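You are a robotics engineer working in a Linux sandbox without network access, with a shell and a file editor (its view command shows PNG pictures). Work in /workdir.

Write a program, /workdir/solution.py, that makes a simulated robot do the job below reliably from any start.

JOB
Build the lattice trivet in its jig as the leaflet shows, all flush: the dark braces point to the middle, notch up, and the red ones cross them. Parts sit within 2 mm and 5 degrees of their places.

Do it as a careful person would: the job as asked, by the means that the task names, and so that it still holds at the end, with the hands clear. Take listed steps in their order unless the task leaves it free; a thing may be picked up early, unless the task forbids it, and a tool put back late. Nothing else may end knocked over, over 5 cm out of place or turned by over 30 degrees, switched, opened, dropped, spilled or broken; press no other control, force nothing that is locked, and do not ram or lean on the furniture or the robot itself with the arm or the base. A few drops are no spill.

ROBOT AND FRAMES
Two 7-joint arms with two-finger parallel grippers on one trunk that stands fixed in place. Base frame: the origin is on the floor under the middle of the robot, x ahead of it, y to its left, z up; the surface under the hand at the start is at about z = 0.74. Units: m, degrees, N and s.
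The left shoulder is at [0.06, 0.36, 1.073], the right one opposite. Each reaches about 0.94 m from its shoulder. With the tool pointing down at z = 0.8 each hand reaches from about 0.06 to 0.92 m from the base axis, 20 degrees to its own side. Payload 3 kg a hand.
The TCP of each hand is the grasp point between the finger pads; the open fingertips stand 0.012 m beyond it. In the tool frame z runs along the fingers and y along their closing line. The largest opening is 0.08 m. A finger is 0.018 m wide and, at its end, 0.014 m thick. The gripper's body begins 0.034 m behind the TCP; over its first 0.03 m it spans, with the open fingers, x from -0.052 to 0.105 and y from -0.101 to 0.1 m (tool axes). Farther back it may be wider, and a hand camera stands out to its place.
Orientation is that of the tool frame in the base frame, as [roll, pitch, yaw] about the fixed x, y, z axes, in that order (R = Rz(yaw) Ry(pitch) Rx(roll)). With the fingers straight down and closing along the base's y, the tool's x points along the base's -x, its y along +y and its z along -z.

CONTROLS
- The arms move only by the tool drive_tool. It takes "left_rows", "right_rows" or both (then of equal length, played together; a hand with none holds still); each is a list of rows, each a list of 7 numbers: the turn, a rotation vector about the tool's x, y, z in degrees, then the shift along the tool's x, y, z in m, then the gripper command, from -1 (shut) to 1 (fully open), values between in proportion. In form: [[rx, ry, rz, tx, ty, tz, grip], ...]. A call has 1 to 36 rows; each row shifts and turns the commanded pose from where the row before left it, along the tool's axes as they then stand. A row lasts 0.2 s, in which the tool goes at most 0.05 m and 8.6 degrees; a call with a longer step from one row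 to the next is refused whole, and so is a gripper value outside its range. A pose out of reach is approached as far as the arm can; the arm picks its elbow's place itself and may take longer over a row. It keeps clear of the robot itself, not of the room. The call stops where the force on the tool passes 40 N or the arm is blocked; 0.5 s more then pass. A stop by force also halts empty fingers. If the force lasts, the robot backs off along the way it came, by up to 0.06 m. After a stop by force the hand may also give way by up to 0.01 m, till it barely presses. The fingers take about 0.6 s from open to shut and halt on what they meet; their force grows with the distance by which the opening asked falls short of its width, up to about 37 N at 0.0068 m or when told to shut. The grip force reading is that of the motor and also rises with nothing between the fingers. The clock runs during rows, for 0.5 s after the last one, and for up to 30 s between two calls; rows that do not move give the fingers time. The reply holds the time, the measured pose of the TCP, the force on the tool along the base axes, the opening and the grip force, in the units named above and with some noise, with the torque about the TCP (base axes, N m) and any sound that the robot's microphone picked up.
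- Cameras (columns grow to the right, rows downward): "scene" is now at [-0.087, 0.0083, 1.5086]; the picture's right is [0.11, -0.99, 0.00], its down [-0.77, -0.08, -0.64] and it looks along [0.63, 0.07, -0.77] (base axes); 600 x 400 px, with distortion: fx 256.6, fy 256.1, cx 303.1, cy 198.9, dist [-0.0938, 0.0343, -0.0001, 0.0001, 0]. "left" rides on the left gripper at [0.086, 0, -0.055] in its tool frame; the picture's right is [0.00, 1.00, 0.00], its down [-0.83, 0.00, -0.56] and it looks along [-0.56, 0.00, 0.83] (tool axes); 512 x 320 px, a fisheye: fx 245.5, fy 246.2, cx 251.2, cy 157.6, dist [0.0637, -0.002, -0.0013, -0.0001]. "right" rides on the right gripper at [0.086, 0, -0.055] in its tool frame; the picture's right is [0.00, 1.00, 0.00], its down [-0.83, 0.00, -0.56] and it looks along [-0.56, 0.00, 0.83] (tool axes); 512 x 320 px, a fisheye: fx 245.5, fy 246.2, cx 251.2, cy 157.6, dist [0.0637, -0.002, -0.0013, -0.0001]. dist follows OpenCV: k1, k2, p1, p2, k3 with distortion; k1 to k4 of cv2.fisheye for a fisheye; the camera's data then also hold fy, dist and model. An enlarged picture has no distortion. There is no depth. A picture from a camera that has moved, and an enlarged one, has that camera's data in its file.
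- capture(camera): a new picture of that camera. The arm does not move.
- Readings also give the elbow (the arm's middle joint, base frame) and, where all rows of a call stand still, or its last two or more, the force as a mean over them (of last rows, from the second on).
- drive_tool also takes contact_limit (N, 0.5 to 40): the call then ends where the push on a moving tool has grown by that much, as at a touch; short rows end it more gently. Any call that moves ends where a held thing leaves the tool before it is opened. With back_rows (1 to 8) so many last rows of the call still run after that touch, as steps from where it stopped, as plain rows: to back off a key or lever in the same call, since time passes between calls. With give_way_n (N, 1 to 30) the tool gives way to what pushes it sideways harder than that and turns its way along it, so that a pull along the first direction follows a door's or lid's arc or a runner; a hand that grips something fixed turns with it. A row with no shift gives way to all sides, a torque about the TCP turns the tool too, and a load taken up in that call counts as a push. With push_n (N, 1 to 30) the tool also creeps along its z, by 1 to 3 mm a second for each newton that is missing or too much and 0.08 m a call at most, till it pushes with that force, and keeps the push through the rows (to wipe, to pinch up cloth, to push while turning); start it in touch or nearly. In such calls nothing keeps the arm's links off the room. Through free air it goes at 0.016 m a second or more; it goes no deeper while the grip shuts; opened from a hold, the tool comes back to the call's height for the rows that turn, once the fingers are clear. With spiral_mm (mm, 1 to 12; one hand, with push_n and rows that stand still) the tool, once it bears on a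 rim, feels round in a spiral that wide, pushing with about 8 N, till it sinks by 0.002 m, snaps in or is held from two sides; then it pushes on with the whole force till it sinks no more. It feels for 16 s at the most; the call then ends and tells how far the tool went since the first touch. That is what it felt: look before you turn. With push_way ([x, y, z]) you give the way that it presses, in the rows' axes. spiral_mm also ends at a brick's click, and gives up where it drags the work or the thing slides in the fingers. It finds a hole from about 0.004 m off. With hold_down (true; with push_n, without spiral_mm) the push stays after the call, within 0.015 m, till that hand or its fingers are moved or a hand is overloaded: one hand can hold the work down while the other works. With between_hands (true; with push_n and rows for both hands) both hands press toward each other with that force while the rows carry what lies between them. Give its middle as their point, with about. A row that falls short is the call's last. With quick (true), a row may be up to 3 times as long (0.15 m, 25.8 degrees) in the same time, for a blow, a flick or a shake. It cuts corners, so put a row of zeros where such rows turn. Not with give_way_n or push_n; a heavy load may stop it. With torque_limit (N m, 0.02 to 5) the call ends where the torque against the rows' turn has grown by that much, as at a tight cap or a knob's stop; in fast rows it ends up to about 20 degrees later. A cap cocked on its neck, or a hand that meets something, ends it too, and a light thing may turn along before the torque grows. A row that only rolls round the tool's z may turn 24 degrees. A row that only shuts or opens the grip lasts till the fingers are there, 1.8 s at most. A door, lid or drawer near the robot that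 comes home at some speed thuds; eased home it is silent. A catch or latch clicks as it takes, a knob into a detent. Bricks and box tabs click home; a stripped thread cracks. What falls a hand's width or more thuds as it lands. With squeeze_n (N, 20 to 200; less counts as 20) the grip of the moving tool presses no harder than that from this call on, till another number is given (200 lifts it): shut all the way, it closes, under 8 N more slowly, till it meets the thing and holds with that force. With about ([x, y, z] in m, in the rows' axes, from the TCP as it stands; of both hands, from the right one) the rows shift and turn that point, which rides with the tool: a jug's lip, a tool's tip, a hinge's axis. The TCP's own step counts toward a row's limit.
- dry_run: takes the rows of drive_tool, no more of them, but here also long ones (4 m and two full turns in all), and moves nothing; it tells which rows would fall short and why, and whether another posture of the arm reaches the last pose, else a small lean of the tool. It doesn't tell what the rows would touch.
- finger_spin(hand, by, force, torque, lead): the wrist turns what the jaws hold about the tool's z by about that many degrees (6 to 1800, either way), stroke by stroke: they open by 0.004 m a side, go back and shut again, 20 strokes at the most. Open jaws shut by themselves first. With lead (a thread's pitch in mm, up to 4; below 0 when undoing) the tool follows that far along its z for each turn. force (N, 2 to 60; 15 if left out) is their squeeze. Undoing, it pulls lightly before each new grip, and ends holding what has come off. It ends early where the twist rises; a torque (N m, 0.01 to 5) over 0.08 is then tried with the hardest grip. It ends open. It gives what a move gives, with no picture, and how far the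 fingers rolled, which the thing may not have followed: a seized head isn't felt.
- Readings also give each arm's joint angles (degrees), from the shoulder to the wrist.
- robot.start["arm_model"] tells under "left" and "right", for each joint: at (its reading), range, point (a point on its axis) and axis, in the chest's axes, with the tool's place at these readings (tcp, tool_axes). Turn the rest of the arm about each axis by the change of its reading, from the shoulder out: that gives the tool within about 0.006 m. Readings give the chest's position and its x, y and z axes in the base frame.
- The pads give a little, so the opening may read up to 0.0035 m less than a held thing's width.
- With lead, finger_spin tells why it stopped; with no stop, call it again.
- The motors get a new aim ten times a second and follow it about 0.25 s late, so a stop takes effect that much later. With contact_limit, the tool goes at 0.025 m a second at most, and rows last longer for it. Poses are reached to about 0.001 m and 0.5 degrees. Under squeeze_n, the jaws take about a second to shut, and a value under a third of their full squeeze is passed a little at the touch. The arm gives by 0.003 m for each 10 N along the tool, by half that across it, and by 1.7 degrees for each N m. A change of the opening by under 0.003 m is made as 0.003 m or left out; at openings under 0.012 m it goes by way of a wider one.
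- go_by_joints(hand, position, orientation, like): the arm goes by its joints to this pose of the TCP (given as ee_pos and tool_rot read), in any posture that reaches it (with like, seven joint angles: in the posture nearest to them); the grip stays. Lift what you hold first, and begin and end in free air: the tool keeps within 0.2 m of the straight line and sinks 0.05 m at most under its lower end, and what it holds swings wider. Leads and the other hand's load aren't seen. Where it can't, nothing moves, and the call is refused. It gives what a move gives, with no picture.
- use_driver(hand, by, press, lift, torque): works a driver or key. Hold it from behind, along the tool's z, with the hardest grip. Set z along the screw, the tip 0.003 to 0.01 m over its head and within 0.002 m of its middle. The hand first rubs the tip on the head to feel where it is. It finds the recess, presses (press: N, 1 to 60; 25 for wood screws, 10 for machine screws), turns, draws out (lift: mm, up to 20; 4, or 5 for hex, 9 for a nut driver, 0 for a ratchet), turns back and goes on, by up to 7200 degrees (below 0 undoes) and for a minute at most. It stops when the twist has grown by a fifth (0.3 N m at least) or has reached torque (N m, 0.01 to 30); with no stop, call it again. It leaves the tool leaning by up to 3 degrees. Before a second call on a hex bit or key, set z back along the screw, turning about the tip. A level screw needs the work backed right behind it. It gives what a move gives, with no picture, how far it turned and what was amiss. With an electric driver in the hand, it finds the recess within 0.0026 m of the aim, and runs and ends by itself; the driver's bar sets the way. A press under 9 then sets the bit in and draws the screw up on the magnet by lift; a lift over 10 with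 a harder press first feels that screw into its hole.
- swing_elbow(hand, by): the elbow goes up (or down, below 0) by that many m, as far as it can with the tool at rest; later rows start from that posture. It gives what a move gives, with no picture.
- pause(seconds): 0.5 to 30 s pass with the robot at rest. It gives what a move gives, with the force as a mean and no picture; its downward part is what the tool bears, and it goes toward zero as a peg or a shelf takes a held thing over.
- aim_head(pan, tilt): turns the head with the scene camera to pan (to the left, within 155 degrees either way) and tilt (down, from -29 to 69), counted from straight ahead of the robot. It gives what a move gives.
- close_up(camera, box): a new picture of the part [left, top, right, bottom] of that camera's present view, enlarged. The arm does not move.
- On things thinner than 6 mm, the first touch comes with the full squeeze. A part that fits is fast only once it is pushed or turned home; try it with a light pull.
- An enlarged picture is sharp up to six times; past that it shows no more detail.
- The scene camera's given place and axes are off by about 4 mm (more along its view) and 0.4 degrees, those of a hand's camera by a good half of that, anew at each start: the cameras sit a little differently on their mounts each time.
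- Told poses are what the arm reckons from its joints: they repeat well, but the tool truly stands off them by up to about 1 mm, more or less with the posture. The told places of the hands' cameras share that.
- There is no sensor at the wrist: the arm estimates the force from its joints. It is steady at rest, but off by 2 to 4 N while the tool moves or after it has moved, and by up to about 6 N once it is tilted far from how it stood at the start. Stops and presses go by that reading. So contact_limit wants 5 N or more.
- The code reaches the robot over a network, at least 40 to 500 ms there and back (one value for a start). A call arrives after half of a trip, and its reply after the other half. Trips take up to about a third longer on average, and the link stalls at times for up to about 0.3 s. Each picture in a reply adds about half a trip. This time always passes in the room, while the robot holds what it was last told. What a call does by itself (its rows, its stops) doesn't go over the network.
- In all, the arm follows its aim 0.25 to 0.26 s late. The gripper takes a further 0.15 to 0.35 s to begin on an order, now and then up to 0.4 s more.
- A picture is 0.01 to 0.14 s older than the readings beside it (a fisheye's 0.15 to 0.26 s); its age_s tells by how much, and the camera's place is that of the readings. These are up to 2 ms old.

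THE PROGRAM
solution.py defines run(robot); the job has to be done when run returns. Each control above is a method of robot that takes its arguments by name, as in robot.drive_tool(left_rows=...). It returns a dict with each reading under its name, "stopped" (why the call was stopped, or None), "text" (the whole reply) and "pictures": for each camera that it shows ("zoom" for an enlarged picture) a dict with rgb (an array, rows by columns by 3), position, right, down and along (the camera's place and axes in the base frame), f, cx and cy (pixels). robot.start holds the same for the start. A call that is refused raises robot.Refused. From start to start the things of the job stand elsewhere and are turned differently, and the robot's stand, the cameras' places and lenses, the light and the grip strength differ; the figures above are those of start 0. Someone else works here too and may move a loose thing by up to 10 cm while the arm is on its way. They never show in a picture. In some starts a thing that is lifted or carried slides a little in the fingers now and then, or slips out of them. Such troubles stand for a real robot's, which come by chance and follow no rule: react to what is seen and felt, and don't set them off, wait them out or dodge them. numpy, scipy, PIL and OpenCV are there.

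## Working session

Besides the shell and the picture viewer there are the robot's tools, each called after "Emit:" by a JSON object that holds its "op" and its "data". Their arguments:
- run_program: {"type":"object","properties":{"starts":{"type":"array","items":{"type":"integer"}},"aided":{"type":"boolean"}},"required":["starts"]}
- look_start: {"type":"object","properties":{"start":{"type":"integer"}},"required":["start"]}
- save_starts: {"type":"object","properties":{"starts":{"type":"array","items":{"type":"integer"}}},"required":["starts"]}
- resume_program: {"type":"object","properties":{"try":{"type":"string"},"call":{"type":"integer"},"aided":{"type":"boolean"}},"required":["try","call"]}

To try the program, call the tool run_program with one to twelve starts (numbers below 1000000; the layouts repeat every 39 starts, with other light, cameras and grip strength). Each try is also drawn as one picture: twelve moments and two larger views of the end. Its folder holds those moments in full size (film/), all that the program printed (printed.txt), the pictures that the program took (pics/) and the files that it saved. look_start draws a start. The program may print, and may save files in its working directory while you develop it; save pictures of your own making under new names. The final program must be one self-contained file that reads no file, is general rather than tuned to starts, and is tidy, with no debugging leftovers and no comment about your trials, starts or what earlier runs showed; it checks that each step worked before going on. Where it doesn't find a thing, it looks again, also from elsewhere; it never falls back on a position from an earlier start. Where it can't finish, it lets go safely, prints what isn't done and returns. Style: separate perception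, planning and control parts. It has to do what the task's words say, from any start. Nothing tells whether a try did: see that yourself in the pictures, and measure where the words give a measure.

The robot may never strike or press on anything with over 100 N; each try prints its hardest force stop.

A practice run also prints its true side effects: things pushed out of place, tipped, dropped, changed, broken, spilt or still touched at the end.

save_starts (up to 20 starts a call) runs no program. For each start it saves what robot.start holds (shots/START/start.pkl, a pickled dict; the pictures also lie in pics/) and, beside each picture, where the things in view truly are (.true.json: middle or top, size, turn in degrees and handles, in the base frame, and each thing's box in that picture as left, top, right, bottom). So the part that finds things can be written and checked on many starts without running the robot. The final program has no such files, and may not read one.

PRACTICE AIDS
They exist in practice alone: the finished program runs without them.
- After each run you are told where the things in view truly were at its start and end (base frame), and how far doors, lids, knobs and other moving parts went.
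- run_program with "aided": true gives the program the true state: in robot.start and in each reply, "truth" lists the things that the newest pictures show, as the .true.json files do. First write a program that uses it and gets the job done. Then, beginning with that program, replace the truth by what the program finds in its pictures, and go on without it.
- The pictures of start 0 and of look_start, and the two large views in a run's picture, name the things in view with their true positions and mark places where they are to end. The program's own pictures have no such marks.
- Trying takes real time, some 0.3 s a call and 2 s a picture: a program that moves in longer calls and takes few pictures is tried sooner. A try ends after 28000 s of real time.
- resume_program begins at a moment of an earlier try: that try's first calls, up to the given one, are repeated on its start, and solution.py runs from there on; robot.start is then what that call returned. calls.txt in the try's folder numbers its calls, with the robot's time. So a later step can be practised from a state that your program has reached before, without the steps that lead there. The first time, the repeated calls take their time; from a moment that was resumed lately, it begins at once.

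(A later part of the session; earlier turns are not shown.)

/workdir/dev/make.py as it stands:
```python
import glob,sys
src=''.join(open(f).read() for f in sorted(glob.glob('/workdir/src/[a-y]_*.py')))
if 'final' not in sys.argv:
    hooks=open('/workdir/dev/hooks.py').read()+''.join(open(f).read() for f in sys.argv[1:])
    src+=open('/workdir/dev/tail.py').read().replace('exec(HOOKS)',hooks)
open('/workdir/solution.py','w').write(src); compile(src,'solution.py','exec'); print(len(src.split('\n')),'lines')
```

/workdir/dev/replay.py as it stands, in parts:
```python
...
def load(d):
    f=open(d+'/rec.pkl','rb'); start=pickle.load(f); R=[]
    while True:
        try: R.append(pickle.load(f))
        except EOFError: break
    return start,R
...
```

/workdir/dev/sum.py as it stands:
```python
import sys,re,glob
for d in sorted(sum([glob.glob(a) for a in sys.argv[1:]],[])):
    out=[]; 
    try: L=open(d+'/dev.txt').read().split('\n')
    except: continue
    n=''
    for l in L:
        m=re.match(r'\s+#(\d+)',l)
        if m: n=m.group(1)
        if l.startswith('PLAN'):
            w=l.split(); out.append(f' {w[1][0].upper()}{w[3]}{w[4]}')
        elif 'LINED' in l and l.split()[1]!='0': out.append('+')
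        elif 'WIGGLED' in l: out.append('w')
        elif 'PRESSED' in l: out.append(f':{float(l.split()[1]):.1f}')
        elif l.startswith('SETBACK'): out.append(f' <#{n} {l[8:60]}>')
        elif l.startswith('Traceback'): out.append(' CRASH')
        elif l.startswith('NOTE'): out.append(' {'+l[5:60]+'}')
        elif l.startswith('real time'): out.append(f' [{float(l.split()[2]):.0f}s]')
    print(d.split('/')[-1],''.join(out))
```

```bash
cd /workdir && cat src/b_vision.py; cat dev/drops.py; cat dev/lib.py; cat dev/pics.py; cat dev/replay.py; cat dev/s.sh; cat dev/show.sh; ls dev runs | head -150 | tr '\n' ' '
```

```text
# ------------------------------------------------------------------------------------------------
# Perception: fitting models to the edges in pictures
# ------------------------------------------------------------------------------------------------

# Colours are compared as tones: log brightness and two weighted log colour ratios.
TONE = np.array([[1 / 3, 1 / 3, 1 / 3], [2.0, -2.0, 0.0], [1.0, 1.0, -2.0]]).T
BLACK_LEVEL = 8.0
COLOURS = {"table": (85, 85, 87), "pale": (165, 150, 115), "rail": (165, 120, 80), "blue": (80, 105, 130),
           "dark": (72, 46, 34), "red": (130, 42, 42), "paper": (195, 193, 195), None: (np.nan,) * 3}
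TONES = {name: np.log(np.add(rgb, BLACK_LEVEL) / np.add(COLOURS["table"], BLACK_LEVEL)) @ TONE
         for name, rgb in COLOURS.items()}
SIDE_SHADE = -0.6


def lookup(image, pixels, outside=0.0):
    flat = pixels.reshape(-1, 2).astype(np.float32)
    table = np.resize(flat, (len(flat) // 1024 + 1, 1024, 2))
    values = cv2.remap(image, table, None, cv2.INTER_LINEAR, borderValue=(outside,) * 4)
    return values.reshape(-1, *image.shape[2:])[:len(flat)].reshape(pixels.shape[:-1] + image.shape[2:])


def camera_pose(picture):
    pose = shift(*picture["position"])
    axes = np.array([picture["right"], picture["down"], picture["along"]]).T
    pose[:3, :3] = Rotation.from_matrix(axes).as_matrix()
    return pose


class View:
    """An enlarged picture, the frame of its camera and what is known to block its sight."""

    def __init__(self, picture, camera, blockers=()):
        self.rgb = picture["rgb"].astype(np.float32) + BLACK_LEVEL
        self.focal, self.centre = picture["f"], np.array([picture["cx"], picture["cy"]])
        self.camera, self.blockers = camera, list(blockers)
        self._tones = {}

    def project(self, points):
        local = apply(inv(self.camera.pose), points)
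        return self.focal * local[..., :2] / np.maximum(local[..., 2:], 1e-3) + self.centre

    def shows(self, pixels, margin=0):
        size = np.array(self.rgb.shape[1::-1])
        return ((pixels >= margin) & (pixels <= size - 1 - margin)).all(-1)

    def sees(self, points, others=()):
        """Which of the points lie in the picture, and not in line with a blocker or the others."""
        pixels = self.project(points)
        return self.shows(pixels, 4) & np.isinf(self.render(pixels, list(others))[0])

    def covers(self, part, others=()):
        """The share of a part's length that it sees."""
        return self.sees(apply(part.pose, part.spine), others).mean()

    def tones(self, blur):
        if blur not in self._tones:
            self._tones[blur] = (np.log(cv2.GaussianBlur(self.rgb, (0, 0), blur)) @ TONE).astype(np.float32)
        return self._tones[blur]

    def render(self, pixels, bodies):
        """The depth and the tone that the bodies, on a grey table, would have at these pixels."""
        depth, tone = np.full(len(pixels), np.inf), np.zeros((len(pixels), 3))
        rays = np.c_[(pixels - self.centre) / self.focal, np.ones(len(pixels))]
        for body in bodies + self.blockers:
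            solid, seen_from = body.solid, inv(body.pose) @ self.camera.pose
            origin, ways = seen_from[:3, 3], rays @ seen_from[:3, :3].T + 1e-12
            walls = (np.array([solid.low, solid.high])[:, None] - origin) / ways
            near = np.flatnonzero(walls.min(0).max(1) <= walls.max(0).min(1))
            slope = np.einsum("nk,pqk->npq", ways[near], solid.planes[..., :3])
            reach = -(solid.planes[..., :3] @ origin + solid.planes[..., 3]) / slope
            entries = np.where(slope < 0, reach, -np.inf)
            entry, leave = entries.max(2), np.where(slope > 0, reach, np.inf).min(2)
            entry[(entry > leave) | (entry < 0)] = np.inf
            hit = np.flatnonzero(entry.min(1) < depth[near])
            piece = entry[hit].argmin(1)
            face = piece, entries[hit, piece].argmax(1)
            upward = solid.planes[face][:, :3] @ body.pose[2, :3] * solid.light[face]
            depth[near[hit]] = entry[hit, piece]
            tone[near[hit]] = np.array([TONES[material] for material in solid.materials])[piece]
            tone[near[hit], 0] += SIDE_SHADE * (1 - np.maximum(upward, 0))
        return depth, tone


class Outline:
    """Points on those edges of a body that a view should show, with the change of tone across."""

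    def __init__(self, view, body, bodies, spacing=5):
        self.view, self.body = view, body
        edges = body.solid.edges
        ahead = apply(inv(view.camera.pose) @ body.pose, edges)[..., 2]
        size = norm(edges[:, 1] - edges[:, 0], axis=1) * view.focal / np.maximum(ahead.mean(1), 0.05)
        counts = np.ceil(size / spacing).astype(int)
        edge = np.repeat(np.arange(len(edges)), counts)
        share = np.concatenate([(np.arange(count) + 0.5) / count for count in counts])
        along = edges[edge, 1] - edges[edge, 0]
        points = edges[edge, 0] + share[:, None] * along
        pixels = view.project(apply(body.pose, points))
        tangent = view.project(apply(body.pose, points + along * 1e-3)) - pixels
        across = tangent[:, ::-1] * [1, -1] / (norm(tangent, axis=1, keepdims=True) + 1e-12)
        inside = np.flatnonzero(view.shows(pixels, 6) & (norm(tangent, axis=1) > 3e-3))
        probes = pixels[inside] + np.multiply.outer([-2.5, -0.5, 0.5, 2.5], across[inside])
        depth, tone = view.render(probes.reshape(-1, 2), bodies)
        depth, tone = depth.reshape(4, -1), tone.reshape(4, -1, 3)
        own_depth = apply(inv(view.camera.pose) @ body.pose, points[inside])[:, 2]
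        change, steps = tone[3] - tone[0], np.diff(tone, axis=0)
        # A narrow face beside an edge blurs it: such an edge shows that the body is there, but not just where.
        sharp = norm(steps[::2], axis=2).max(0) < 0.2
        blunt = (norm(steps[::2, :, 1:], axis=2).max(0) < 0.05) & (norm(change[:, 1:], axis=1) > 0.3)
        clear = (depth[1:3].min(0) > own_depth * (1 - 3 / view.focal)) & (norm(change, axis=1) > 0.3) & (sharp | blunt)
        keep = inside[clear]
        self.points, self.across, self.sharp = points[keep], across[keep], sharp[clear]
        self.change = change[clear] / norm(change[clear], axis=1, keepdims=True)
        # Points on one edge share their errors, so a long edge counts less than its length.
        self.weight = 1 / np.sqrt(1 + np.bincount(edge[keep], minlength=len(edges))[edge[keep]] / 3)

    def pixels(self):
        return self.view.project(apply(self.body.pose, self.points))

    def measure(self, reach):
        """For each point, how many pixels away the matching edge lies, and how clear that is (0 to 1)."""
        offsets = span(reach + 3.5, 0.5)
        line = self.pixels()[:, None] + offsets[:, None] * self.across[:, None]
        along = (self.across[:, ::-1] * [1, -1])[:, None]
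        # The power undoes most of the camera's gamma, which would shift each edge toward its dark side.
        light = sum(lookup(self.view.rgb, line + k * along, 90.0) ** 1.5 for k in (-1.5, 0, 1.5))
        slope = ndimage.gaussian_filter1d(light, 2.0, axis=1, order=1) * 2 / 1.5
        slope /= ndimage.uniform_filter1d(light, 41, axis=1, mode="nearest")
        match = np.einsum("nok,nk->no", slope @ TONE, self.change)
        before, middle, after = match[:, 5:-7], match[:, 6:-6], match[:, 7:-5]
        clarity = np.clip((middle - 0.015) / 0.05, 0, 1) * (middle >= before) * (middle > after)
        nearness = np.exp(-0.5 * (offsets[6:-6] / reach) ** 2)
        best = np.arange(len(match)), (clarity * np.sqrt(np.abs(middle)) * nearness).argmax(1)
        bend = np.minimum(before[best] - 2 * middle[best] + after[best], -1e-9)
        fraction = np.clip(0.5 * (before[best] - after[best]) / bend, -1, 1)
        return offsets[6:-6][best[1]] + 0.5 * fraction, clarity[best]

    def agreement(self):
        """The share of the outline that the picture bears out, and how much its crosswise edges speak for it."""
        if len(self.points) < 6:
            return 0.0, 0.0
        offset, clarity = self.measure(2.0)
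        borne_out = np.minimum(2 * clarity, 1) * np.exp(-(offset / np.where(self.sharp, 1.3, 3)) ** 2)
        lengthwise = self.view.project(apply(self.body.pose, self.points + [MM, 0, 0])) - self.pixels()
        crosswise = np.abs((lengthwise * self.across).sum(1)) > 0.6 * norm(lengthwise, axis=1)
        return np.average(borne_out, weights=self.weight), (borne_out - 0.25) @ (self.weight * crosswise)

    def slopes(self, frame):
        """How many pixels each point moves across its edge for each mm and degree of a frame."""
        view = self.view
        sign = int(self.body.rides_on(frame)) - int(view.camera.rides_on(frame))
        to_camera = inv(view.camera.pose) @ frame.pose
        local = apply(inv(frame.pose) @ self.body.pose, self.points)
        seen = apply(to_camera, local)
        way = np.c_[self.across, -(self.across * seen[:, :2]).sum(1) / seen[:, 2]] * view.focal / seen[:, 2:]
        way = way @ to_camera[:3, :3]
        return sign * np.c_[way * MM, np.radians(np.cross(local, way))]


def search(view, body, bodies, frame, steps, blur=1.5):
    """Moves the frame that a body rides on by that one of the steps which suits the picture best."""
    outline = Outline(view, body, bodies, spacing=8)
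    if len(outline.points) < 6:
        return
    tones = view.tones(blur)
    pixels = view.project(apply(frame.pose @ steps @ inv(frame.pose) @ body.pose, outline.points))
    rise = lookup(tones, pixels + blur * outline.across) - lookup(tones, pixels - blur * outline.across)
    match = np.einsum("snk,nk->sn", rise, outline.change) * view.shows(pixels, 2 * blur)
    frame.local = frame.local @ steps[(np.tanh(match / 0.3) @ outline.weight).argmax()]


def fit(views, targets, bodies, doubts, reaches=(5, 3, 2)):
    """Adjusts frames until the edges of the targets lie on those in the views.

    doubts gives, for each frame that may move, how far it may be off: three lengths in mm and three
    angles. A tuple of frames moves as one. Edges are sought within each of the reaches (pixels) in turn.
    """
    groups = [key if isinstance(key, tuple) else (key,) for key in doubts]
    starts = {frame: frame.local for group in groups for frame in group}
    scale = np.concatenate([np.asarray(doubt, float) for doubt in doubts.values()])
    state = np.zeros(len(scale))
    for reach in reaches:
        outlines = [Outline(view, target, bodies) for view in views for target in targets]
        outlines = [outline for outline in outlines if len(outline.points)]
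        if not outlines:
            return
        offset, clarity = np.hstack([outline.measure(reach) for outline in outlines])
        slopes = np.block([[sum(map(outline.slopes, group)) for group in groups] for outline in outlines]) * scale
        weight = clarity * np.concatenate([outline.weight * (outline.sharp + 0.02) for outline in outlines]) / 0.5 ** 2
        step = np.zeros(len(scale))
        for width in np.geomspace(2 * reach, reach / 2, 8):
            weighted = slopes.T * weight / (1 + ((offset - slopes @ step) / width) ** 2) ** 2
            step = np.linalg.solve(weighted @ slopes + np.eye(len(scale)), weighted @ offset - state)
        state += step
        for group, change in zip(groups, (state * scale).reshape(-1, 6)):
            for frame in group:
                frame.local = starts[frame] @ twist(change)


def support(view, body, bodies):
    return Outline(view, body, bodies).agreement()[0]
_rng = np.random.default_rng(int(time.time() * 1e3) % 2**31)
_drops = {"n": 0}
def _drop(arm, why):
    _drops["n"] += 1
    LOG("NOTE forced", why, arm.load.kind.name, (arm.pose @ arm.load.local)[:3, 3] * 1e3)
    load, arm.load = arm.load, None
    arm.set_opening(0.02); arm.load = load; arm.set_opening(0)
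_old_put_in = Builder.put_in
def _put_in(self, arm, goal, place):
    p = 0.12 if place.kind is BAR else 0.4
    _drops["mode"] = None if _rng.random() > p or _drops["n"] >= 5 else _rng.choice(["way", "way", "over", "low"])
    return _old_put_in(self, arm, goal, place)
Builder.put_in = _put_in
_old_travel = Workshop.travel
def _travel(self, arm, goal):
    mode = _drops.get("mode")
    if arm.load and mode == "way":
        _drops["mode"] = None
        path = route(self.scene, arm.side, arm.aim, goal, arm.points)
        over = [i for i, t in enumerate(path) if np.abs((inv(self.scene.jig.pose) @ t)[:2, 3]).max() < .14 and norm((t - goal)[:3, 3]) > .012] or [len(path) - 1]
        arm.follow(path[:_rng.choice(over) + 1]); _drop(arm, mode)
    _old_travel(self, arm, goal)
    if arm.load and mode == "over":
        _drops["mode"] = None; _drop(arm, mode)
Workshop.travel = _travel
_old_enter = Insertion.enter
def _enter(self, way):
    if _drops.get("mode") == "low":
        _drops["mode"] = None; _drop(self.arm, "low")
    return _old_enter(self, way)
Insertion.enter = _enter
import glob,pickle,types,sys,time,json
import numpy as np,cv2
from PIL import Image
def source(): return ''.join(open(f).read() for f in sorted(glob.glob('/workdir/src/[a-y]_*.py')))
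open('/tmp/S.py','w').write(source()); sys.path.insert(0,'/tmp')
import S
from S import *
np.set_printoptions(precision=3,suppress=True,linewidth=200)
def overlay(view,targets,bodies,scale=2,gain=1.3):
    im=np.clip((view.rgb-S.BLACK_LEVEL)*gain,0,255).astype(np.uint8); im=cv2.resize(im,None,fx=scale,fy=scale,interpolation=cv2.INTER_CUBIC)
    for t in targets:
        o=Outline(view,t,bodies)
        if not len(o.points): continue
        off,cl=o.measure(2.0)
        for p,a,c in zip(o.pixels(),off,cl):
            col=(0,255,0) if abs(a)<.7 and c>.3 else (255,255,0) if abs(a)<1.5 and c>.3 else (255,0,255)
            q=((p+.5)*scale-.5)*16; cv2.circle(im,(int(q[0]),int(q[1])),14,col,-1,cv2.LINE_AA,4)
    return im
def montage(ims,cols,out):
    h=max(i.shape[0] for i in ims);w=max(i.shape[1] for i in ims); W=np.zeros((h*((len(ims)+cols-1)//cols),w*cols,3),np.uint8)
    for k,i in enumerate(ims):
        if i.ndim==2: i=np.dstack([i]*3)
        W[(k//cols)*h:(k//cols)*h+i.shape[0],(k%cols)*w:(k%cols)*w+i.shape[1]]=i
    Image.fromarray(W).save(out)
STARTS=[1,2,3,5,6,7,8,11,12,13,18,19]
def collected(s): return pickle.load(open(f'/workdir/runs/006_start{s}/log.pkl','rb'))['log']
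import re
def scene_from(run, which=0, built=0):
    """Scene from the which-th head survey of a run's log, with the first `built` places filled."""
    L=open(run+'/dev.txt').read()
    J=twist(np.mean([np.array(m.split(),float) for m in re.findall(r'CAL .* jig \[(.*?)\]',L)],0))
    s=Scene(Frame(J,solid=JIG)); line=[l for l in L.split('\n') if l.startswith('SURVEY head')][which]
    x,y,a=map(float,re.search(r'leaflet \[(.*?)\]',line).group(1).split())
    s.leaflet=Frame(s.table@shift(x*MM,y*MM)@turn(yaw=a),solid=LEAFLET)
    s.wall=Frame(s.table@shift(1.075-J[0,3]),solid=WALL); s.middle=shift(0.68,0.03,s.table[2,3]); s.half_size=np.array([.36,.62])
    for k,st,x,y,a in re.findall(r'([bdr])(\d+)\[(-?\d+),(-?\d+)\](-?\d+)',line):
        kind={'b':BAR,'d':DARK,'r':RED}[k]; s.loose.append(Part(kind,shift(int(x)*MM,int(y)*MM,s.table[2,3])@turn(yaw=int(a))@resting(kind,int(st))))
    s.built={p.name:Part(p.kind,p.pose,s.lattice) for p in leaflet_steps()[:built]}
    return s
def eul(T): return Rotation.from_matrix(T[:3, :3]).as_euler("xyz", degrees=True).round().astype(int).tolist()
def desc(s, p): return f"{p.kind.name[0]}{p.stance}{'!' if s.is_stray(p) else ''}{(p.pose[:3 if s.is_stray(p) else 2, 3] * 1e3).round().astype(int).tolist()}{round(heading(p.pose))}".replace(" ", "")
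"""pics.py RUN call call ... [raw] -> /tmp/m.png"""
import sys; sys.path.insert(0,'/workdir/dev')
import glob,cv2,numpy as np
from PIL import Image
from replay import load
ims=[]; run=None; R=None; raw=False; z=1.25; cols=2
for a in sys.argv[1:]:
    if a=='raw': raw=True
    elif a=='ov': raw=False
    elif a.startswith('z='): z=float(a[2:])
    elif a.startswith('c='): cols=int(a[2:])
    elif '/' in a: run=a; R=None
    elif raw:
        if R is None: R=load(run)[1]
        ims.append(list(R[int(a)-1][2]['pictures'].values())[0]['rgb'])
    else: ims+=[cv2.imread(f)[...,::-1] for f in sorted(glob.glob(f'{run}/o{int(a):04d}_*.jpg'))[-1:]]
ims=[cv2.resize(np.ascontiguousarray(i),None,fx=z,fy=z,interpolation=cv2.INTER_CUBIC) for i in ims]
h=max(i.shape[0] for i in ims);w=max(i.shape[1] for i in ims); cols=min(cols,len(ims)); W=np.zeros((h*((len(ims)+cols-1)//cols),w*cols,3),np.uint8)
for k,i in enumerate(ims): W[(k//cols)*h:(k//cols)*h+i.shape[0],(k%cols)*w:(k%cols)*w+i.shape[1]]=i
Image.fromarray(W).save('/tmp/m.png')
"""usage: replay.py RUN_DIR [extra hook files]  -> /tmp/rp/dev.txt"""
import sys,os,pickle,glob,subprocess,shutil
def load(d):
    f=open(d+'/rec.pkl','rb'); start=pickle.load(f); R=[]
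    while True:
        try: R.append(pickle.load(f))
        except EOFError: break
    return start,R
class Fake:
    class Refused(Exception): pass
    def __init__(s,d): s.start,s.R=load(d); s.i=0
    def __getattr__(s,name):
        def call(**kw):
            if s.i>=len(s.R): raise SystemExit('end of record')
            n,k,r=s.R[s.i]
            if n!=name: raise SystemExit(f'diverged at {s.i+1}: {n} vs {name}')
            s.i+=1; return r
        return call
if __name__=='__main__':
    d=os.path.abspath(sys.argv[1])
    src=''.join(open(f).read() for f in sorted(glob.glob('/workdir/src/[a-y]_*.py')))
    src+=open('/workdir/dev/tail.py').read().replace('exec(HOOKS)',open('/workdir/dev/hooks.py').read()+''.join(open(f).read() for f in sys.argv[2:]))
    W=os.environ.get('RP','/tmp/rp'); shutil.rmtree(W,ignore_errors=True); os.makedirs(W); os.chdir(W); open('sol.py','w').write(src)
    g={'__name__':'sol'}; exec(compile(src,W+'/sol.py','exec'),g); g['run'](Fake(d))
python3 /workdir/dev/sum.py "/workdir/runs/$1*" | sed 's/{check proud \[\] gone \[\] *}/✓/g; s/:-\?[01]\.[0-9]//g; s/ <#\([0-9]*\) a [a-z ]* is not in the [a-z]* hand>/ <\1 drop>/g; s/{forced \([a-z]*\) [^}]*}/!\1/g; s/  */ /g'
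d=${2:-$(ls -d /workdir/runs/*|tail -1)}; echo $d; sed -n '/^PLAN/,$p' $d/dev.txt | grep -v close_up | grep -E "${1:-.}" | sed 's/np.float64//g; s/array//g; s/  */ /g; s/\[ /[/g' | cut -c1-${W:-200}
dev: aims.py collect.py drops.py eng0.py explore_base.py hooks.py layout1.pkl layout11.pkl layout12.pkl layout13.pkl layout18.pkl layout19.pkl layout2.pkl layout3.pkl layout5.pkl layout6.pkl layout7.pkl layout8.pkl lib.py looks.py make.py meas.py mont.py pics.py plansim.py replay.py s.sh show.sh sub.py sum.py tail.py ts.py  runs: 001_start0 003_start1 004_start1 005_start1 006_start1 006_start11 006_start12 006_start13 006_start18 006_start19 006_start2 006_start3 006_start5 006_start6 006_start7 006_start8 007_start1 008_start18 009_start18 009_start2 009_start6 010_start18 011_start18 012_start18 013_start18 014_start18 015_start18 016_start18 017_start18 017_start3 018_start0 018_start1 018_start2 018_start3 018_start4 018_start5 018_start6 018_start7 019_start1 019_start3 020_start10 020_start11 020_start12 020_start13 020_start14 020_start15 020_start16 020_start17 020_start18 020_start19 020_start8 020_start9 021_start0 021_start1 021_start2 021_start3 021_start4 021_start5 021_start52 021_start54 021_start56 021_start58 021_start6 021_start7 022_start39 022_start41 022_start43 022_start45 022_start47 022_start48 022_start49 022_start50 022_start51 022_start53 022_start55 022_start57 
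```

```bash
cd /workdir && python3 dev/make.py final && cp solution.py /workdir/solution_final_021.py; cat dev/hooks.py | head -120; bash dev/s.sh 022_start53 ; bash dev/s.sh 022_start41; ls runs/022_start53 | grep -E "o0(69|7|8)" | tr '\n' ' '
```

```text
1793 lines
def _eul(T): return Rotation.from_matrix(T[:3, :3]).as_euler("xyz", degrees=True).round().astype(int).tolist()
def _desc(s, p): return f"{p.kind.name[0]}{p.stance}{'!' if s.is_stray(p) else ''}{(p.pose[:3 if s.is_stray(p) else 2, 3] * 1e3).round().astype(int).tolist()}{_eul(p.spot) if s.is_stray(p) else round(heading(p.pose))}".replace(" ", "")
def _cal(r, self, side):
    views, targets, bodies, doubts = _state["fit"]; arm = self.arms[side]
    LOG("CAL", arm.side, "mount", untwist(inv(arm.told_mount) @ arm.mount.local), "jig", untwist(r), np.array([support(v, targets[0], bodies) for v in views]))
_wrap(Workshop, "calibrate", _cal)
def _parts(r, s, view, *a, **k):
    LOG("SURVEY", "hand" if k else "head", "leaflet", untwist(inv(s.table) @ s.leaflet.pose)[[0, 1, 5]], "jig %.2f" % support(view, s.jig, s.bodies()), "missing", [s.missing(k) for k in KINDS], " ".join(_desc(s, p) for p in s.loose if view.covers(p) > .5))
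    _save("survey", view, s.bodies(), s.bodies(), 1)
_wrap(Scene, "find_loose_parts", _parts)
_old_pick = Workshop.pick_up
def _pick(self, c):
    how = "H" if c.next_hold is not None else "F" if c.goal[2, 3] < self.scene.table[2, 3] + .012 else ""
    LOG("PLAN", _state.get("place"), c.side[0] + how, round(c.cost, 2), _desc(self.scene, c.part), "pick", _eul(c.part.spot @ c.pick), "put", c.goal[:2, 3] * 1e3, _eul(c.goal @ inv(c.hold)), round(c.opening * 1e3))
    _state["carry"] = c
    return _old_pick(self, c)
Workshop.pick_up = _pick
_old_advance = Builder.advance
def _advance(self, place):
    _state["place"] = place.name
    return _old_advance(self, place)
Builder.advance = _advance
def _settle(r, s, view, kind, spots, likely, without=None):
    if without:
        LOG("  SETTLE", untwist(inv(spots[0]) @ r.spot), r.stance, round(r.support, 2)); _save("settle", view, [r], s.bodies(without) + [r], 1)
_wrap(Scene, "settle", _settle)
def _hold(r, s, view, tool, load):
    views, targets, bodies, doubts = _state["fit"]; held = targets[0]; c = _state["carry"]
    LOG("  SIGHT h", untwist(r[0] @ inv(c.hold)), "arm", untwist(tool.local)[[0, 1, 2, 5]], "part-goal", untwist(inv(c.goal) @ held.pose), "sup", round(r[1], 2), round(support(view, s.jig, bodies), 2), "lat", untwist(s.lattice.local)[[0, 1, 5]])
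    _save("sight", view, targets, bodies, 1)
_wrap(Scene, "measure_hold", _hold)
def _heights(r, self): LOG("  HEIGHTS", self.heights() * 1e3, round(self.way_left() * 1e3, 1))
_wrap(Insertion, "sight", _heights)
def _lined(r, self, attempt): LOG("  LINED", attempt, min((untwist(inv(w[0]) @ self.arm.pose) for w in self.ways.values()), key=norm))
_wrap(Insertion, "line_up", _lined)
_old_release = Arm.release
def _release(self, play):
    LOG("  RELEASE"); return _old_release(self, play)
Arm.release = _release
def _wig(r, self, *a): LOG("  WIGGLED")
_wrap(Arm, "rub", _wig)
_wrap(Arm, "unwind", lambda r, self: LOG("  UNWOUND", self.side, self.reply[self.side + "_joint angles"], self.pose[:3, 3]))
_wrap(None, "plan_pressing", lambda r, *a: _state.__setitem__("press", r))
_old_rise = Workshop.rise
def _rise(self, arm):
    p = _state.get("press")
    if p and p.side == arm.side and norm((arm.pose - p.tool)[:2, 3]) < .01 and arm.opening < .003:
        LOG("  PRESSED", round((arm.pose - p.tool)[2, 3] * 1e3, 2), p.side, round(p.cost, 1)); _state["press"] = None
    return _old_rise(self, arm)
Workshop.rise = _rise
_old_check = Scene.check_built
def _check(s, view):
    before = set(s.built); sups = np.array([support(view, p, s.bodies()) for p in s.built.values()])
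    r = _old_check(s, view); LOG("NOTE check", "proud", r, "gone", sorted(before - set(s.built)), " " * 40, sups); return r
Scene.check_built = _check
_old_init = Setback.__init__
def _setback(self, *a): LOG("SETBACK", *a); _old_init(self, *a)
Setback.__init__ = _setback
022_start53 L1l++www L2r L3r L4r U1l U2l U3l U4l D1r D2r !way <336 drop> D2rF D2r D3r !low <420 drop>w:10.1 <#441 dark brace 3 is not flush> D3lF D3l D4lH D4l R1l R2l R3l !low <632 drop>w:10.4 <#653 red brace 3 is not flush> R3lF R3l !over <693 drop> R3lF <#711 a red brace is not where it was> R3lF <#731 a red brace is not where it was> R3lF <#752 a red brace is not where it was> R3lF <#777 the fingers met something beside a red brace> R3lF <#798 the fingers met something beside a red brace> R3lF <#822 the fingers met something beside a red brace> R3lF R3l !way <864 drop> R3lF R3lF [2358s]
022_start41 L1r L2r L3r L4rF L4rww U1l U2l !way <221 drop> U2rF <248 drop> U2lF <272 drop> ✓ U2lwww U3lF U3l U4lF <390 drop> ✓ <#404 no part for upper bar 4 can be taken> ✓ <#416 no part for upper bar 4 can be taken> U4rF <#444 no part for upper bar 4 can be taken> ✓ <#459 no part for upper bar 4 can be taken> ✓ <#473 no part for upper bar 4 can be taken> ✓ <#487 no part for upper bar 4 can be taken> ✓ <#501 no part for upper bar 4 can be taken> ✓ <#515 no part for upper bar 4 can be taken> ✓ <#529 no part for upper bar 4 can be taken> ✓ <#543 no part for upper bar 4 can be taken> ✓ [2032s]
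o0705_survey.jpg o0708_survey.jpg o0711_settle.jpg o0722_survey.jpg o0725_survey.jpg o0731_settle.jpg o0742_survey.jpg o0745_survey.jpg o0752_settle.jpg o0764_survey.jpg o0767_survey.jpg o0774_settle.jpg o0789_survey.jpg o0792_survey.jpg o0795_settle.jpg o0810_survey.jpg o0813_survey.jpg o0819_settle.jpg o0833_survey.jpg o0836_survey.jpg o0843_settle.jpg o0850_sight.jpg o0856_settle.jpg o0875_survey.jpg o0878_survey.jpg o0881_settle.jpg o0884_settle.jpg o0891_sight.jpg 
```

```bash
cd /workdir && W=190 bash dev/show.sh 'PLAN|SETTLE|SURVEY|SETBACK|NOTE' runs/022_start53 | tail -62; python3 dev/pics.py ov runs/022_start53 708 711 774 843 878 881 z=0.9 c=3
```

```text
 SETTLE [0.51 -0.81 -0.6 0. -0. -0.47] 180 0.95
PLAN red brace 2 l 2.66 r180[650,454]-20 pick [180, 0, 160] put [687.55 -26.53] [-180, 0, -135] 23
 SETTLE [1.38 0.29 -0.62 0. 0. -0.29] 180 0.97
PLAN red brace 3 l 2.71 r180[754,448]12 pick [180, 0, 12] put [562.94 97.12] [180, 0, 45] 23
 SETTLE [0.54 -1.49 -0.63 -0. -0. -0.4 ] 180 0.95
NOTE forced low red brace [562.49 96.11 782.85]
SETBACK a red brace is not in the left hand
SURVEY head leaflet [150.52 44.83 -0.52] jig 0.93 missing [0, 0, 0] r180[753,381]34 r180![564,95,767][0,0,52]
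SURVEY hand leaflet [150.52 44.83 -0.52] jig 0.89 missing [0, 0, 0] r180![563,97,770][0,13,45]
SETBACK red brace 3 is not flush
SURVEY head leaflet [149.98 45.36 -0.42] jig 0.93 missing [0, 0, 0] r180[753,381]34 r180![563,97,770][0,13,45]
SURVEY hand leaflet [149.98 45.36 -0.42] jig 0.90 missing [0, 0, 0] r180![562,96,770][0,12,45]
PLAN red brace 3 lF 1.26 r180![562,96,770][0,12,45] pick [180, 0, 45] put [439.08 81.33] [-180, -12, -120] 23
 SETTLE [0.02 -1.06 -0.7 -3.1 0.64 0.06] 180 0.93
PLAN red brace 3 l 2.61 r180[439,82]-120 pick [-180, 0, -120] put [563.63 96.76] [180, 0, 45] 23
 SETTLE [0.96 0.03 -0.64 0. 0. 0.06] 180 0.94
NOTE forced over red brace [563.93 95.53 800.11]
SETBACK a red brace is not in the left hand
SURVEY head leaflet [149.92 45.09 -0.57] jig 0.92 missing [0, 0, 0] r270![573,92,773][-34,-1,61] r180[753,381]34
SURVEY hand leaflet [149.92 45.09 -0.57] jig 0.92 missing [0, 0, 0] r270![565,90,773][0,0,60]
PLAN red brace 3 lF 1.34 r270![565,90,773][0,0,60] pick [180, 0, 60] put [439.08 81.33] [-180, 0, -120] 33
 SETTLE [-1.69 3.9 0.18 0. 0. 0.97] 0 0.46
SETBACK a red brace is not where it was
SURVEY head leaflet [150.59 44.89 -0.54] jig 0.93 missing [0, 0, 0] r270![572,92,774][-39,0,61] r180[753,381]34
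SURVEY hand leaflet [150.59 44.89 -0.54] jig 0.91 missing [0, 0, 0] r270![565,90,773][0,0,60]
PLAN red brace 3 lF 1.36 r270![565,90,773][0,0,60] pick [180, 0, 60] put [445.08 81.35] [180, 0, 90] 33
 SETTLE [-1.69 3.98 0.09 0. 0. 1.14] 0 0.47
SETBACK a red brace is not where it was
SURVEY head leaflet [149.91 45.13 -0.57] jig 0.93 missing [0, 0, 0] r270![573,93,774][-32,-1,61] r180[753,381]34
SURVEY hand leaflet [149.91 45.13 -0.57] jig 0.92 missing [0, 0, 0] r270![565,90,771][0,5,60]
PLAN red brace 3 lF 2.05 r270![565,90,771][0,5,60] pick [180, -7, 60] put [439.08 81.33] [180, -12, 120] 23
 SETTLE [-2.73 -4.28 -0.05 -0. 0. -0.38] 180 0.53
SETBACK a red brace is not where it was
SURVEY head leaflet [150.62 44.88 -0.57] jig 0.94 missing [0, 0, 0] r270![573,92,774][-39,0,61] r180[753,381]34
SURVEY hand leaflet [150.62 44.88 -0.57] jig 0.89 missing [0, 0, 0] r180![565,92,780][37,2,61]
PLAN red brace 3 lF 3.57 r180![565,92,780][37,2,61] pick [-153, 2, 61] put [445.08 81.35] [180, 0, 90] 13
 SETTLE [-2.67 0.35 0.27 0. 0. 0.18] 180 0.75
SETBACK the fingers met something beside a red brace
SURVEY head leaflet [149.89 45.18 -0.58] jig 0.93 missing [0, 0, 0] r270![573,92,774][-34,-1,61] r180[753,381]34
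SURVEY hand leaflet [149.89 45.18 -0.58] jig 0.95 missing [0, 0, 0] r180![566,91,780][37,1,61]
PLAN red brace 3 lF 3.58 r180![566,91,780][37,1,61] pick [-153, 1, 61] put [439.08 81.33] [180, 0, 90] 13
 SETTLE [-1.6 0.39 0.45 -0. -0. -0.23] 180 0.79
SETBACK the fingers met something beside a red brace
SURVEY head leaflet [150.43 44.87 -0.54] jig 0.94 missing [0, 0, 0] r270![573,92,773][-34,0,60] r180[753,381]34
SURVEY hand leaflet [150.43 44.87 -0.54] jig 0.95 missing [0, 0, 0] r180![566,91,780][36,0,61]
PLAN red brace 3 lF 3.57 r180![566,91,780][36,0,61] pick [154, 0, -119] put [445.08 81.35] [180, 0, 90] 13
 SETTLE [1. 0.29 0.29 -0. -0. -0.37] 180 0.84
SETBACK the fingers met something beside a red brace
SURVEY head leaflet [149.87 45.03 -0.55] jig 0.93 missing [0, 0, 0] r270![573,92,773][-24,-2,60] r180[752,380]33
SURVEY hand leaflet [149.87 45.03 -0.55] jig 0.94 missing [0, 0, 0] r180![565,90,781][35,-5,61]
PLAN red brace 3 lF 3.26 r180![565,90,781][35,-5,61] pick [-155, 6, 66] put [588.55 231.86] [-180, 12, -150] 23
 SETTLE [-0.56 0.75 1.32 1.67 1.64 -1.92] 180 0.82
PLAN red brace 3 l 2.64 r180[590,232]-150 pick [-180, 0, -150] put [563.44 96.3 ] [180, 0, -135] 23
 SETTLE [0.96 -0.17 -0.55 0. 0. 0.01] 180 0.98
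NOTE forced way red brace [566.49 108.58 800.8 ]
SETBACK a red brace is not in the left hand
SURVEY head leaflet [150.51 44.83 -0.58] jig 0.92 missing [0, 0, 0] r180[753,381]34 r90![555,134,770][-18,11,28]
SURVEY hand leaflet [150.51 44.83 -0.58] jig 0.92 missing [0, 0, 0] r90![553,134,771][0,13,28]
PLAN red brace 3 lF 0.76 r90![553,134,771][0,13,28] pick [-180, 1, 28] put [446.4 131.36] [180, -12, 90] 33
 SETTLE [-0.2 -2.03 0.21 -21.37 -1.48 -0.64] 90 0.85
PLAN red brace 3 lF 2.59 r90![553,133,771][-21,12,28] pick [-159, -1, -148] put [446.58 81.36] [180, 12, 90] 33
 SETTLE [1.05 0.96 0.88 -0. -0. 0.03] 90 0.91
```

View /tmp/m.png

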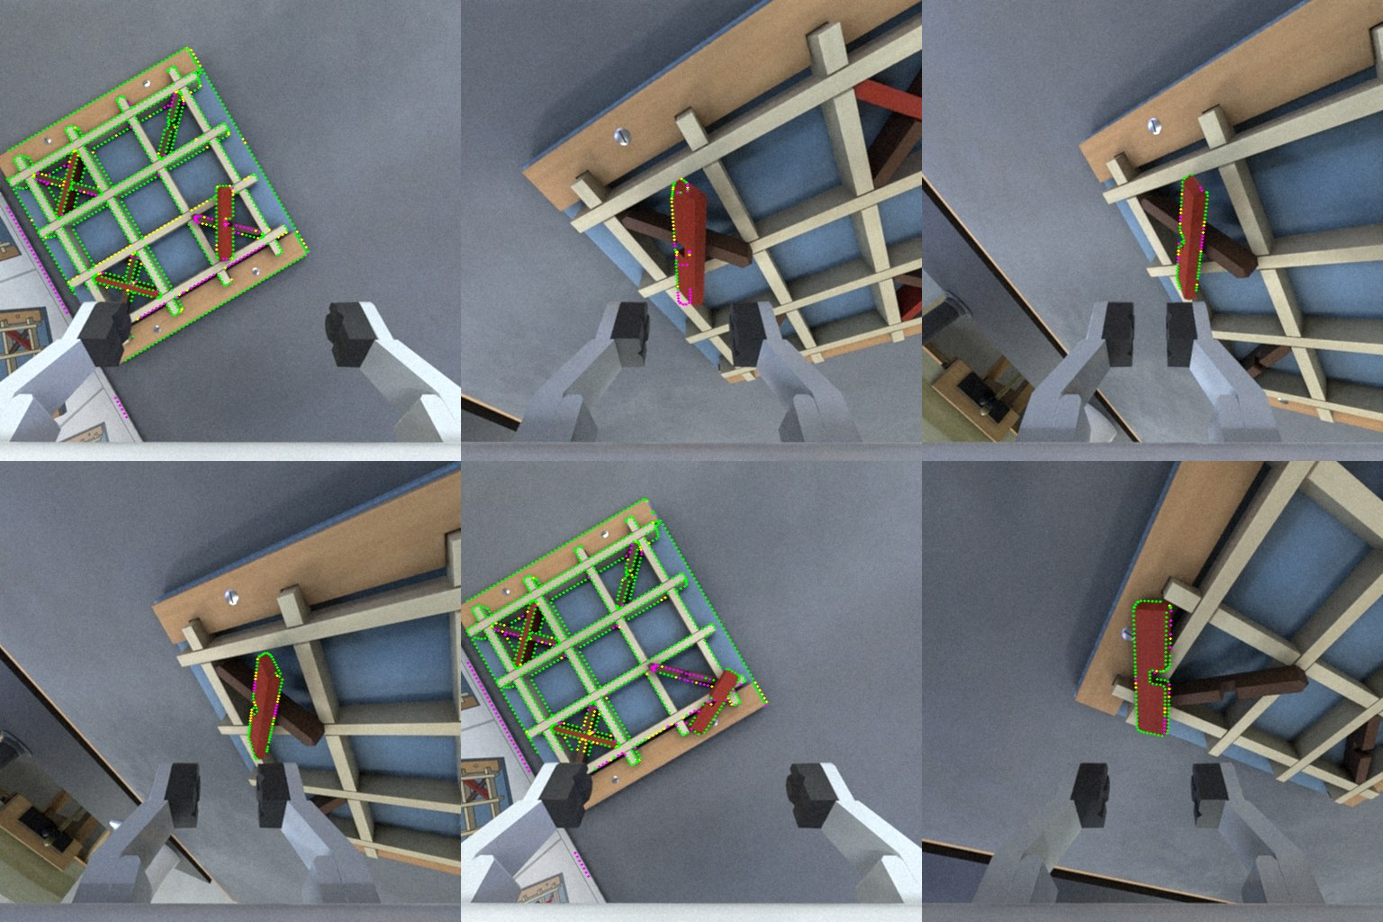

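```bash
cd /workdir && W=220 bash dev/show.sh 'PLAN|SETTLE|SURVEY|SETBACK|NOTE forced' runs/022_start41 | sed -n '9,70p'; ls runs/022_start41 | grep -E "o0(2|3|4)" | tr '\n' ' '
```

```text
 SETTLE [-0.93 -0.01 -0.5 0. 0. -0. ] 0 0.72
PLAN lower bar 4 r 0.31 b0[594,-320]-120 pick [-180, 0, -120] put [531.88 34.91] [-180, 0, -90] 24
 SETTLE [0.96 -0.26 0.16 0. 0. -0.16] 0 0.76
PLAN upper bar 1 l 0.33 b180[552,295]2 pick [180, 0, 2] put [624.82 3.72] [180, 0, 0] 24
 SETTLE [-0.04 0.07 0.33 0. -0. -0.3 ] 180 0.94
PLAN upper bar 2 l 0.32 b180[606,261]0 pick [180, 0, 0] put [624.72 65.64] [180, 0, 0] 24
 SETTLE [0.03 0.42 -0.01 0. 0. -0.2 ] 180 0.87
NOTE forced way bar [625.96 103.65 799.76]
SETBACK a bar is not in the left hand
SURVEY head leaflet [154.89 91.11 2.59] jig 0.94 missing [0, 0, 0] r180[596,416]14 r180[693,371]-1 r180[443,349]27 r180[748,429]-28 b180[598,198]-4 d0[689,-453]13 d0[713,-135]-81 d0[746,-228]-19 d0[758,-301]-15 b180[624,
SURVEY hand leaflet [154.89 91.11 2.59] jig 0.91 missing [0, 0, 0] b180[598,198]-4 d0![713,-134,750][0,3,-81] b180![595,103,778][0,0,0]
PLAN upper bar 2 rF 0.41 b180![595,103,778][0,0,0] pick [180, 0, 0] put [444.87 32.08] [-180, 0, -90] 24
 SETTLE [-0. -0.21 -0.52 -0. 0. 0.15] 180 0.68
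SETBACK a bar is not in the right hand
SURVEY head leaflet [154.27 91.05 2.82] jig 0.95 missing [0, 0, 0] r180[595,416]14 r180[692,371]-1 r180[443,349]27 r180[747,429]-28 b180[598,198]-4 d0[689,-454]13 d0![713,-134,750][0,3,-81] d0[745,-229]-19 d0[757,-301]-1
SURVEY hand leaflet [154.27 91.05 2.82] jig 0.92 missing [0, 0, 0] b180![655,104,777][0,0,0] b180[598,198]-4 d0[713,-135]-81
PLAN upper bar 2 lF 0.47 b180![655,104,777][0,0,0] pick [180, 0, 0] put [592.36 280.29] [180, 0, 0] 24
 SETTLE [-1.67 0.35 0.45 0. -0. 0.1 ] 180 0.83
SETBACK a bar is not in the left hand
SURVEY head leaflet [154.92 91.1 2.59] jig 0.92 missing [0, 1, 0] r180[596,417]14 r180[692,372]-1 r180[443,349]27 r180[747,429]-28 d0[689,-454]13 d0[713,-135]-81 d0[746,-229]-19 d0[758,-301]-15 b180[624,337]3 b0[613,183]
SURVEY hand leaflet [154.92 91.1 2.59] jig 0.93 missing [0, 0, 0] r180[596,417]14 r180[442,348]27 r180[692,371]-1 b180[624,337]4 b180[598,199]-3 b0[613,182]-3
PLAN upper bar 2 l 0.33 b180[624,337]4 pick [180, 0, -176] put [624.72 65.64] [180, 0, 180] 24
 SETTLE [-0.85 0.32 0.18 -0. 0. -0.6 ] 180 0.85
PLAN upper bar 3 lF 5.3 b180[598,199]-3 pick [180, 22, 177] put [595.36 280.28] [180, 22, 180] 24
 SETTLE [-1.9 1.38 0.61 0. 0. -0.09] 180 0.75
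PLAN upper bar 3 l 0.95 b180[596,280]0 pick [180, 0, 0] put [624.71 -58.71] [180, 0, 0] 24
 SETTLE [0.33 -0.16 -0.01 0. -0. -0.02] 180 0.89
PLAN upper bar 4 lF 5.6 b0[613,182]-3 pick [-169, 22, -179] put [395.17 180.67] [180, 22, 30] 14
 SETTLE [-1. 0.93 0.26 0. 0. -0.07] 0 0.75
SETBACK a bar is not in the left hand
SURVEY head leaflet [154.85 91.45 2.61] jig 0.91 missing [0, 0, 0] r180[596,417]14 r180[692,371]-1 r180[442,348]27 r180[747,429]-28 b0[610,180]0 d0[689,-453]13 d0[713,-135]-81 d0[746,-228]-19 d0[758,-301]-15
SURVEY hand leaflet [154.85 91.45 2.61] jig 0.91 missing [0, 0, 0] b0[610,180]0
SURVEY hand leaflet [154.85 91.45 2.61] jig 0.91 missing [0, 0, 0] r180[692,371]-1 d0[713,-135]-81 r180[442,348]27 b0[611,180]0
SETBACK no part for upper bar 4 can be taken
SURVEY head leaflet [154.75 91.31 2.62] jig 0.91 missing [0, 0, 0] r180[596,417]14 r180[692,371]-1 r180[442,348]27 r180[747,429]-28 b0[611,180]0 d0[689,-454]13 d0[713,-135]-81 d0[746,-228]-19 d0[758,-301]-15
SURVEY hand leaflet [154.75 91.31 2.62] jig 0.93 missing [0, 0, 0] r180[442,348]26 r180[692,371]-1 b0[611,180]0
SETBACK no part for upper bar 4 can be taken
SURVEY head leaflet [154.25 91.85 2.76] jig 0.91 missing [0, 0, 0] r180[595,416]14 r180[692,371]-1 r180[442,348]26 r180[747,429]-28 b0[611,180]0 d0[689,-452]13 d0![708,-134,753][2,3,-78] d0[745,-228]-19 d0[757,-300]-15
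SURVEY hand leaflet [154.25 91.85 2.76] jig 0.87 missing [0, 0, 0] r180[692,371]-1 r180[442,348]27 r180[746,429]-28 b0[611,180]0
PLAN upper bar 4 rF 0.25 d0![708,-134,753][2,3,-78] pick [-178, 3, -78] put [588.48 -168.2 ] [180, 0, -30] 23
 SETTLE [0.95 4.07 -2.79 -1.91 5.05 -3.23] 0 0.81
SETBACK no part for upper bar 4 can be taken
SURVEY head leaflet [154.81 91.33 2.61] jig 0.90 missing [0, 0, 0] r180[595,417]14 r180[692,371]-1 r180[442,348]27 r180[746,429]-28 b0[611,180]0 d0[689,-454]13 d0[590,-168]-30 d0[746,-228]-19 d0[758,-301]-15
SURVEY hand leaflet [154.81 91.33 2.61] jig 0.92 missing [0, 0, 0] d0[746,-228]-19 d0[758,-301]-15 d0[590,-168]-30
SETBACK no part for upper bar 4 can be taken
SURVEY head leaflet [154.14 91.88 2.85] jig 0.90 missing [0, 0, 0] r180[595,417]14 r180[692,371]-1 r180[442,348]27 r180[746,429]-28 b0[611,180]0 d0[689,-453]13 d0[590,-168]-30 d0[746,-228]-19 d0[757,-301]-15
SURVEY hand leaflet [154.14 91.88 2.85] jig 0.93 missing [0, 0, 0] d0[746,-228]-19 d0[758,-301]-15 d0[590,-168]-30
SETBACK no part for upper bar 4 can be taken
SURVEY head leaflet [154.48 91.47 2.69] jig 0.89 missing [0, 0, 0] r180[595,417]14 r180[692,371]-1 r180[442,348]27 r180[746,429]-28 b0[611,180]0 d0[689,-453]13 d0[590,-168]-30 d0[746,-228]-19 d0[758,-301]-15
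SURVEY hand leaflet [154.48 91.47 2.69] jig 0.88 missing [0, 0, 0] d0[746,-228]-19 d0[590,-168]-30 d0[758,-301]-15
SETBACK no part for upper bar 4 can be taken
SURVEY head leaflet [154.15 91.62 2.8 ] jig 0.91 missing [0, 0, 0] r180[596,417]14 r180[692,371]-1 r180[442,348]27 r180[746,429]-28 b0[611,180]0 d0[689,-454]13 d0[590,-168]-30 d0[745,-228]-19 d0[758,-301]-15
SURVEY hand leaflet [154.15 91.62 2.8 ] jig 0.93 missing [0, 0, 0] d0[690,-454]13 d0[746,-228]-19 d0[590,-168]-30 d0[757,-301]-15
SETBACK no part for upper bar 4 can be taken
SURVEY head leaflet [154.52 91.53 2.7 ] jig 0.89 missing [0, 0, 0] r180[595,417]14 r180[692,371]-1 r180[442,348]27 r180[746,429]-28 b0[611,180]0 d0[690,-454]13 d0[590,-168]-30 d0[746,-228]-19 d0[757,-301]-15
SURVEY hand leaflet [154.52 91.53 2.7 ] jig 0.95 missing [0, 0, 0] d0[746,-228]-19 d0[690,-454]13 d0[590,-168]-30 d0[758,-301]-15
SETBACK no part for upper bar 4 can be taken
SURVEY head leaflet [154.16 91.73 2.84] jig 0.90 missing [0, 0, 0] r180[596,417]14 r180[692,371]-1 r180[442,348]27 r180[746,429]-28 b0[611,180]0 d0[690,-454]13 d0[590,-168]-30 d0[746,-228]-19 d0[758,-301]-15
SURVEY hand leaflet [154.16 91.73 2.84] jig 0.91 missing [0, 0, 0] d0[746,-228]-19 d0[590,-168]-30 d0[690,-453]14 d0[758,-301]-15
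SETBACK no part for upper bar 4 can be taken
SURVEY head leaflet [154.93 91.34 2.59] jig 0.91 missing [0, 0, 0] r180[596,417]14 r180[692,371]-1 r180[442,348]27 r180[746,429]-28 b0[611,180]0 d0[690,-453]14 d0[590,-168]-30 d0[746,-228]-19 d0[758,-301]-15
SURVEY hand leaflet [154.93 91.34 2.59] jig 0.92 missing [0, 0, 0] d0[590,-168]-30 d0[746,-228]-19 d0[758,-301]-15 d0[690,-454]13
o0213_settle.jpg o0233_survey.jpg o0236_survey.jpg o0243_settle.jpg o0260_survey.jpg o0262_survey.jpg o0266_settle.jpg o0284_survey.jpg o0287_survey.jpg o0289_settle.jpg o0296_sight.jpg o0299_sight.jpg o0305_sight.jpg o0307_sight.jpg o0309_sight.jpg o0311_sight.jpg o0322_settle.jpg o0330_sight.jpg o0341_settle.jpg o0348_sight.jpg o0351_sight.jpg o0358_sight.jpg o0385_settle.jpg o0400_survey.jpg o0402_survey.jpg o0404_survey.jpg o0414_survey.jpg o0416_survey.jpg o0426_survey.jpg o0428_survey.jpg o0433_settle.jpg o0440_sight.jpg o0456_survey.jpg o0459_survey.jpg o0470_survey.jpg o0473_survey.jpg o0484_survey.jpg o0487_survey.jpg o0498_survey.jpg 
```

```bash
cd /workdir && python3 dev/pics.py ov runs/022_start41 236 243 262 266 385 402 z=0.9 c=3; python3 - <<'E'
import sys; sys.path.insert(0,'dev')
from replay import load
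s,R=load('runs/022_start41')
for a,b in ((243,249),(266,273),(385,391)):
    for i in range(a,b):
        n,k,r=R[i-1]
        side='right' if 'right_rows' in k else 'left'
        print(i,n,len(k.get(side+'_rows',[])),r.get(side+'_ee_pos'),r.get(side+'_grip_width'),r.get('stopped'),[l for l in r['text'].split('\n') if 'left the' in l or 'sound' in l or 'thud' in l][:2])
E
```

```text
243 close_up 0 None None None []
244 drive_tool 2 [0.5956, 0.1027, 0.8153] 0.024 None []
245 drive_tool 3 [0.5954, 0.1026, 0.806] 0.024 None []
246 drive_tool 7 [0.5959, 0.1029, 0.7857] 0.024 None []
247 drive_tool 1 [0.596, 0.1029, 0.7857] 0.007 None []
248 drive_tool 2 [0.5956, 0.1027, 0.8088] 0.0 stopped in row 2 (right hand): the held thing left the tool; the commanded pose is now the measured one ['stopped in row 2 (right hand): the held thing left the tool; the commanded pose is now the measured one']
266 close_up 0 None None None []
267 drive_tool 2 [0.6537, 0.1044, 0.8171] 0.0236 None []
268 drive_tool 3 [0.6536, 0.1045, 0.8066] 0.0236 None []
269 drive_tool 7 [0.6538, 0.1044, 0.7863] 0.0236 None []
270 drive_tool 1 [0.6537, 0.1045, 0.7862] 0.0077 None []
271 drive_tool 2 [0.6533, 0.1045, 0.81] 0.0077 None []
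272 drive_tool 8 [0.6201, 0.2191, 0.8095] 0.0 stopped in row 5 (left hand): the held thing left the tool; the commanded pose is now the measured one ['stopped in row 5 (left hand): the held thing left the tool; the commanded pose is now the measured one']
385 close_up 0 None None None []
386 drive_tool 2 [0.5005, 0.1908, 0.7929] 0.0139 None []
387 drive_tool 3 [0.502, 0.1905, 0.7831] 0.0139 None []
388 drive_tool 7 [0.5016, 0.1902, 0.763] 0.0139 None []
389 drive_tool 1 [0.5015, 0.1913, 0.763] 0.0073 None []
390 drive_tool 3 [0.5017, 0.1912, 0.813] 0.0 stopped in row 3 (left hand): the held thing left the tool; the commanded pose is now the measured one ['stopped in row 3 (left hand): the held thing left the tool; the commanded pose is now the measured one']
```

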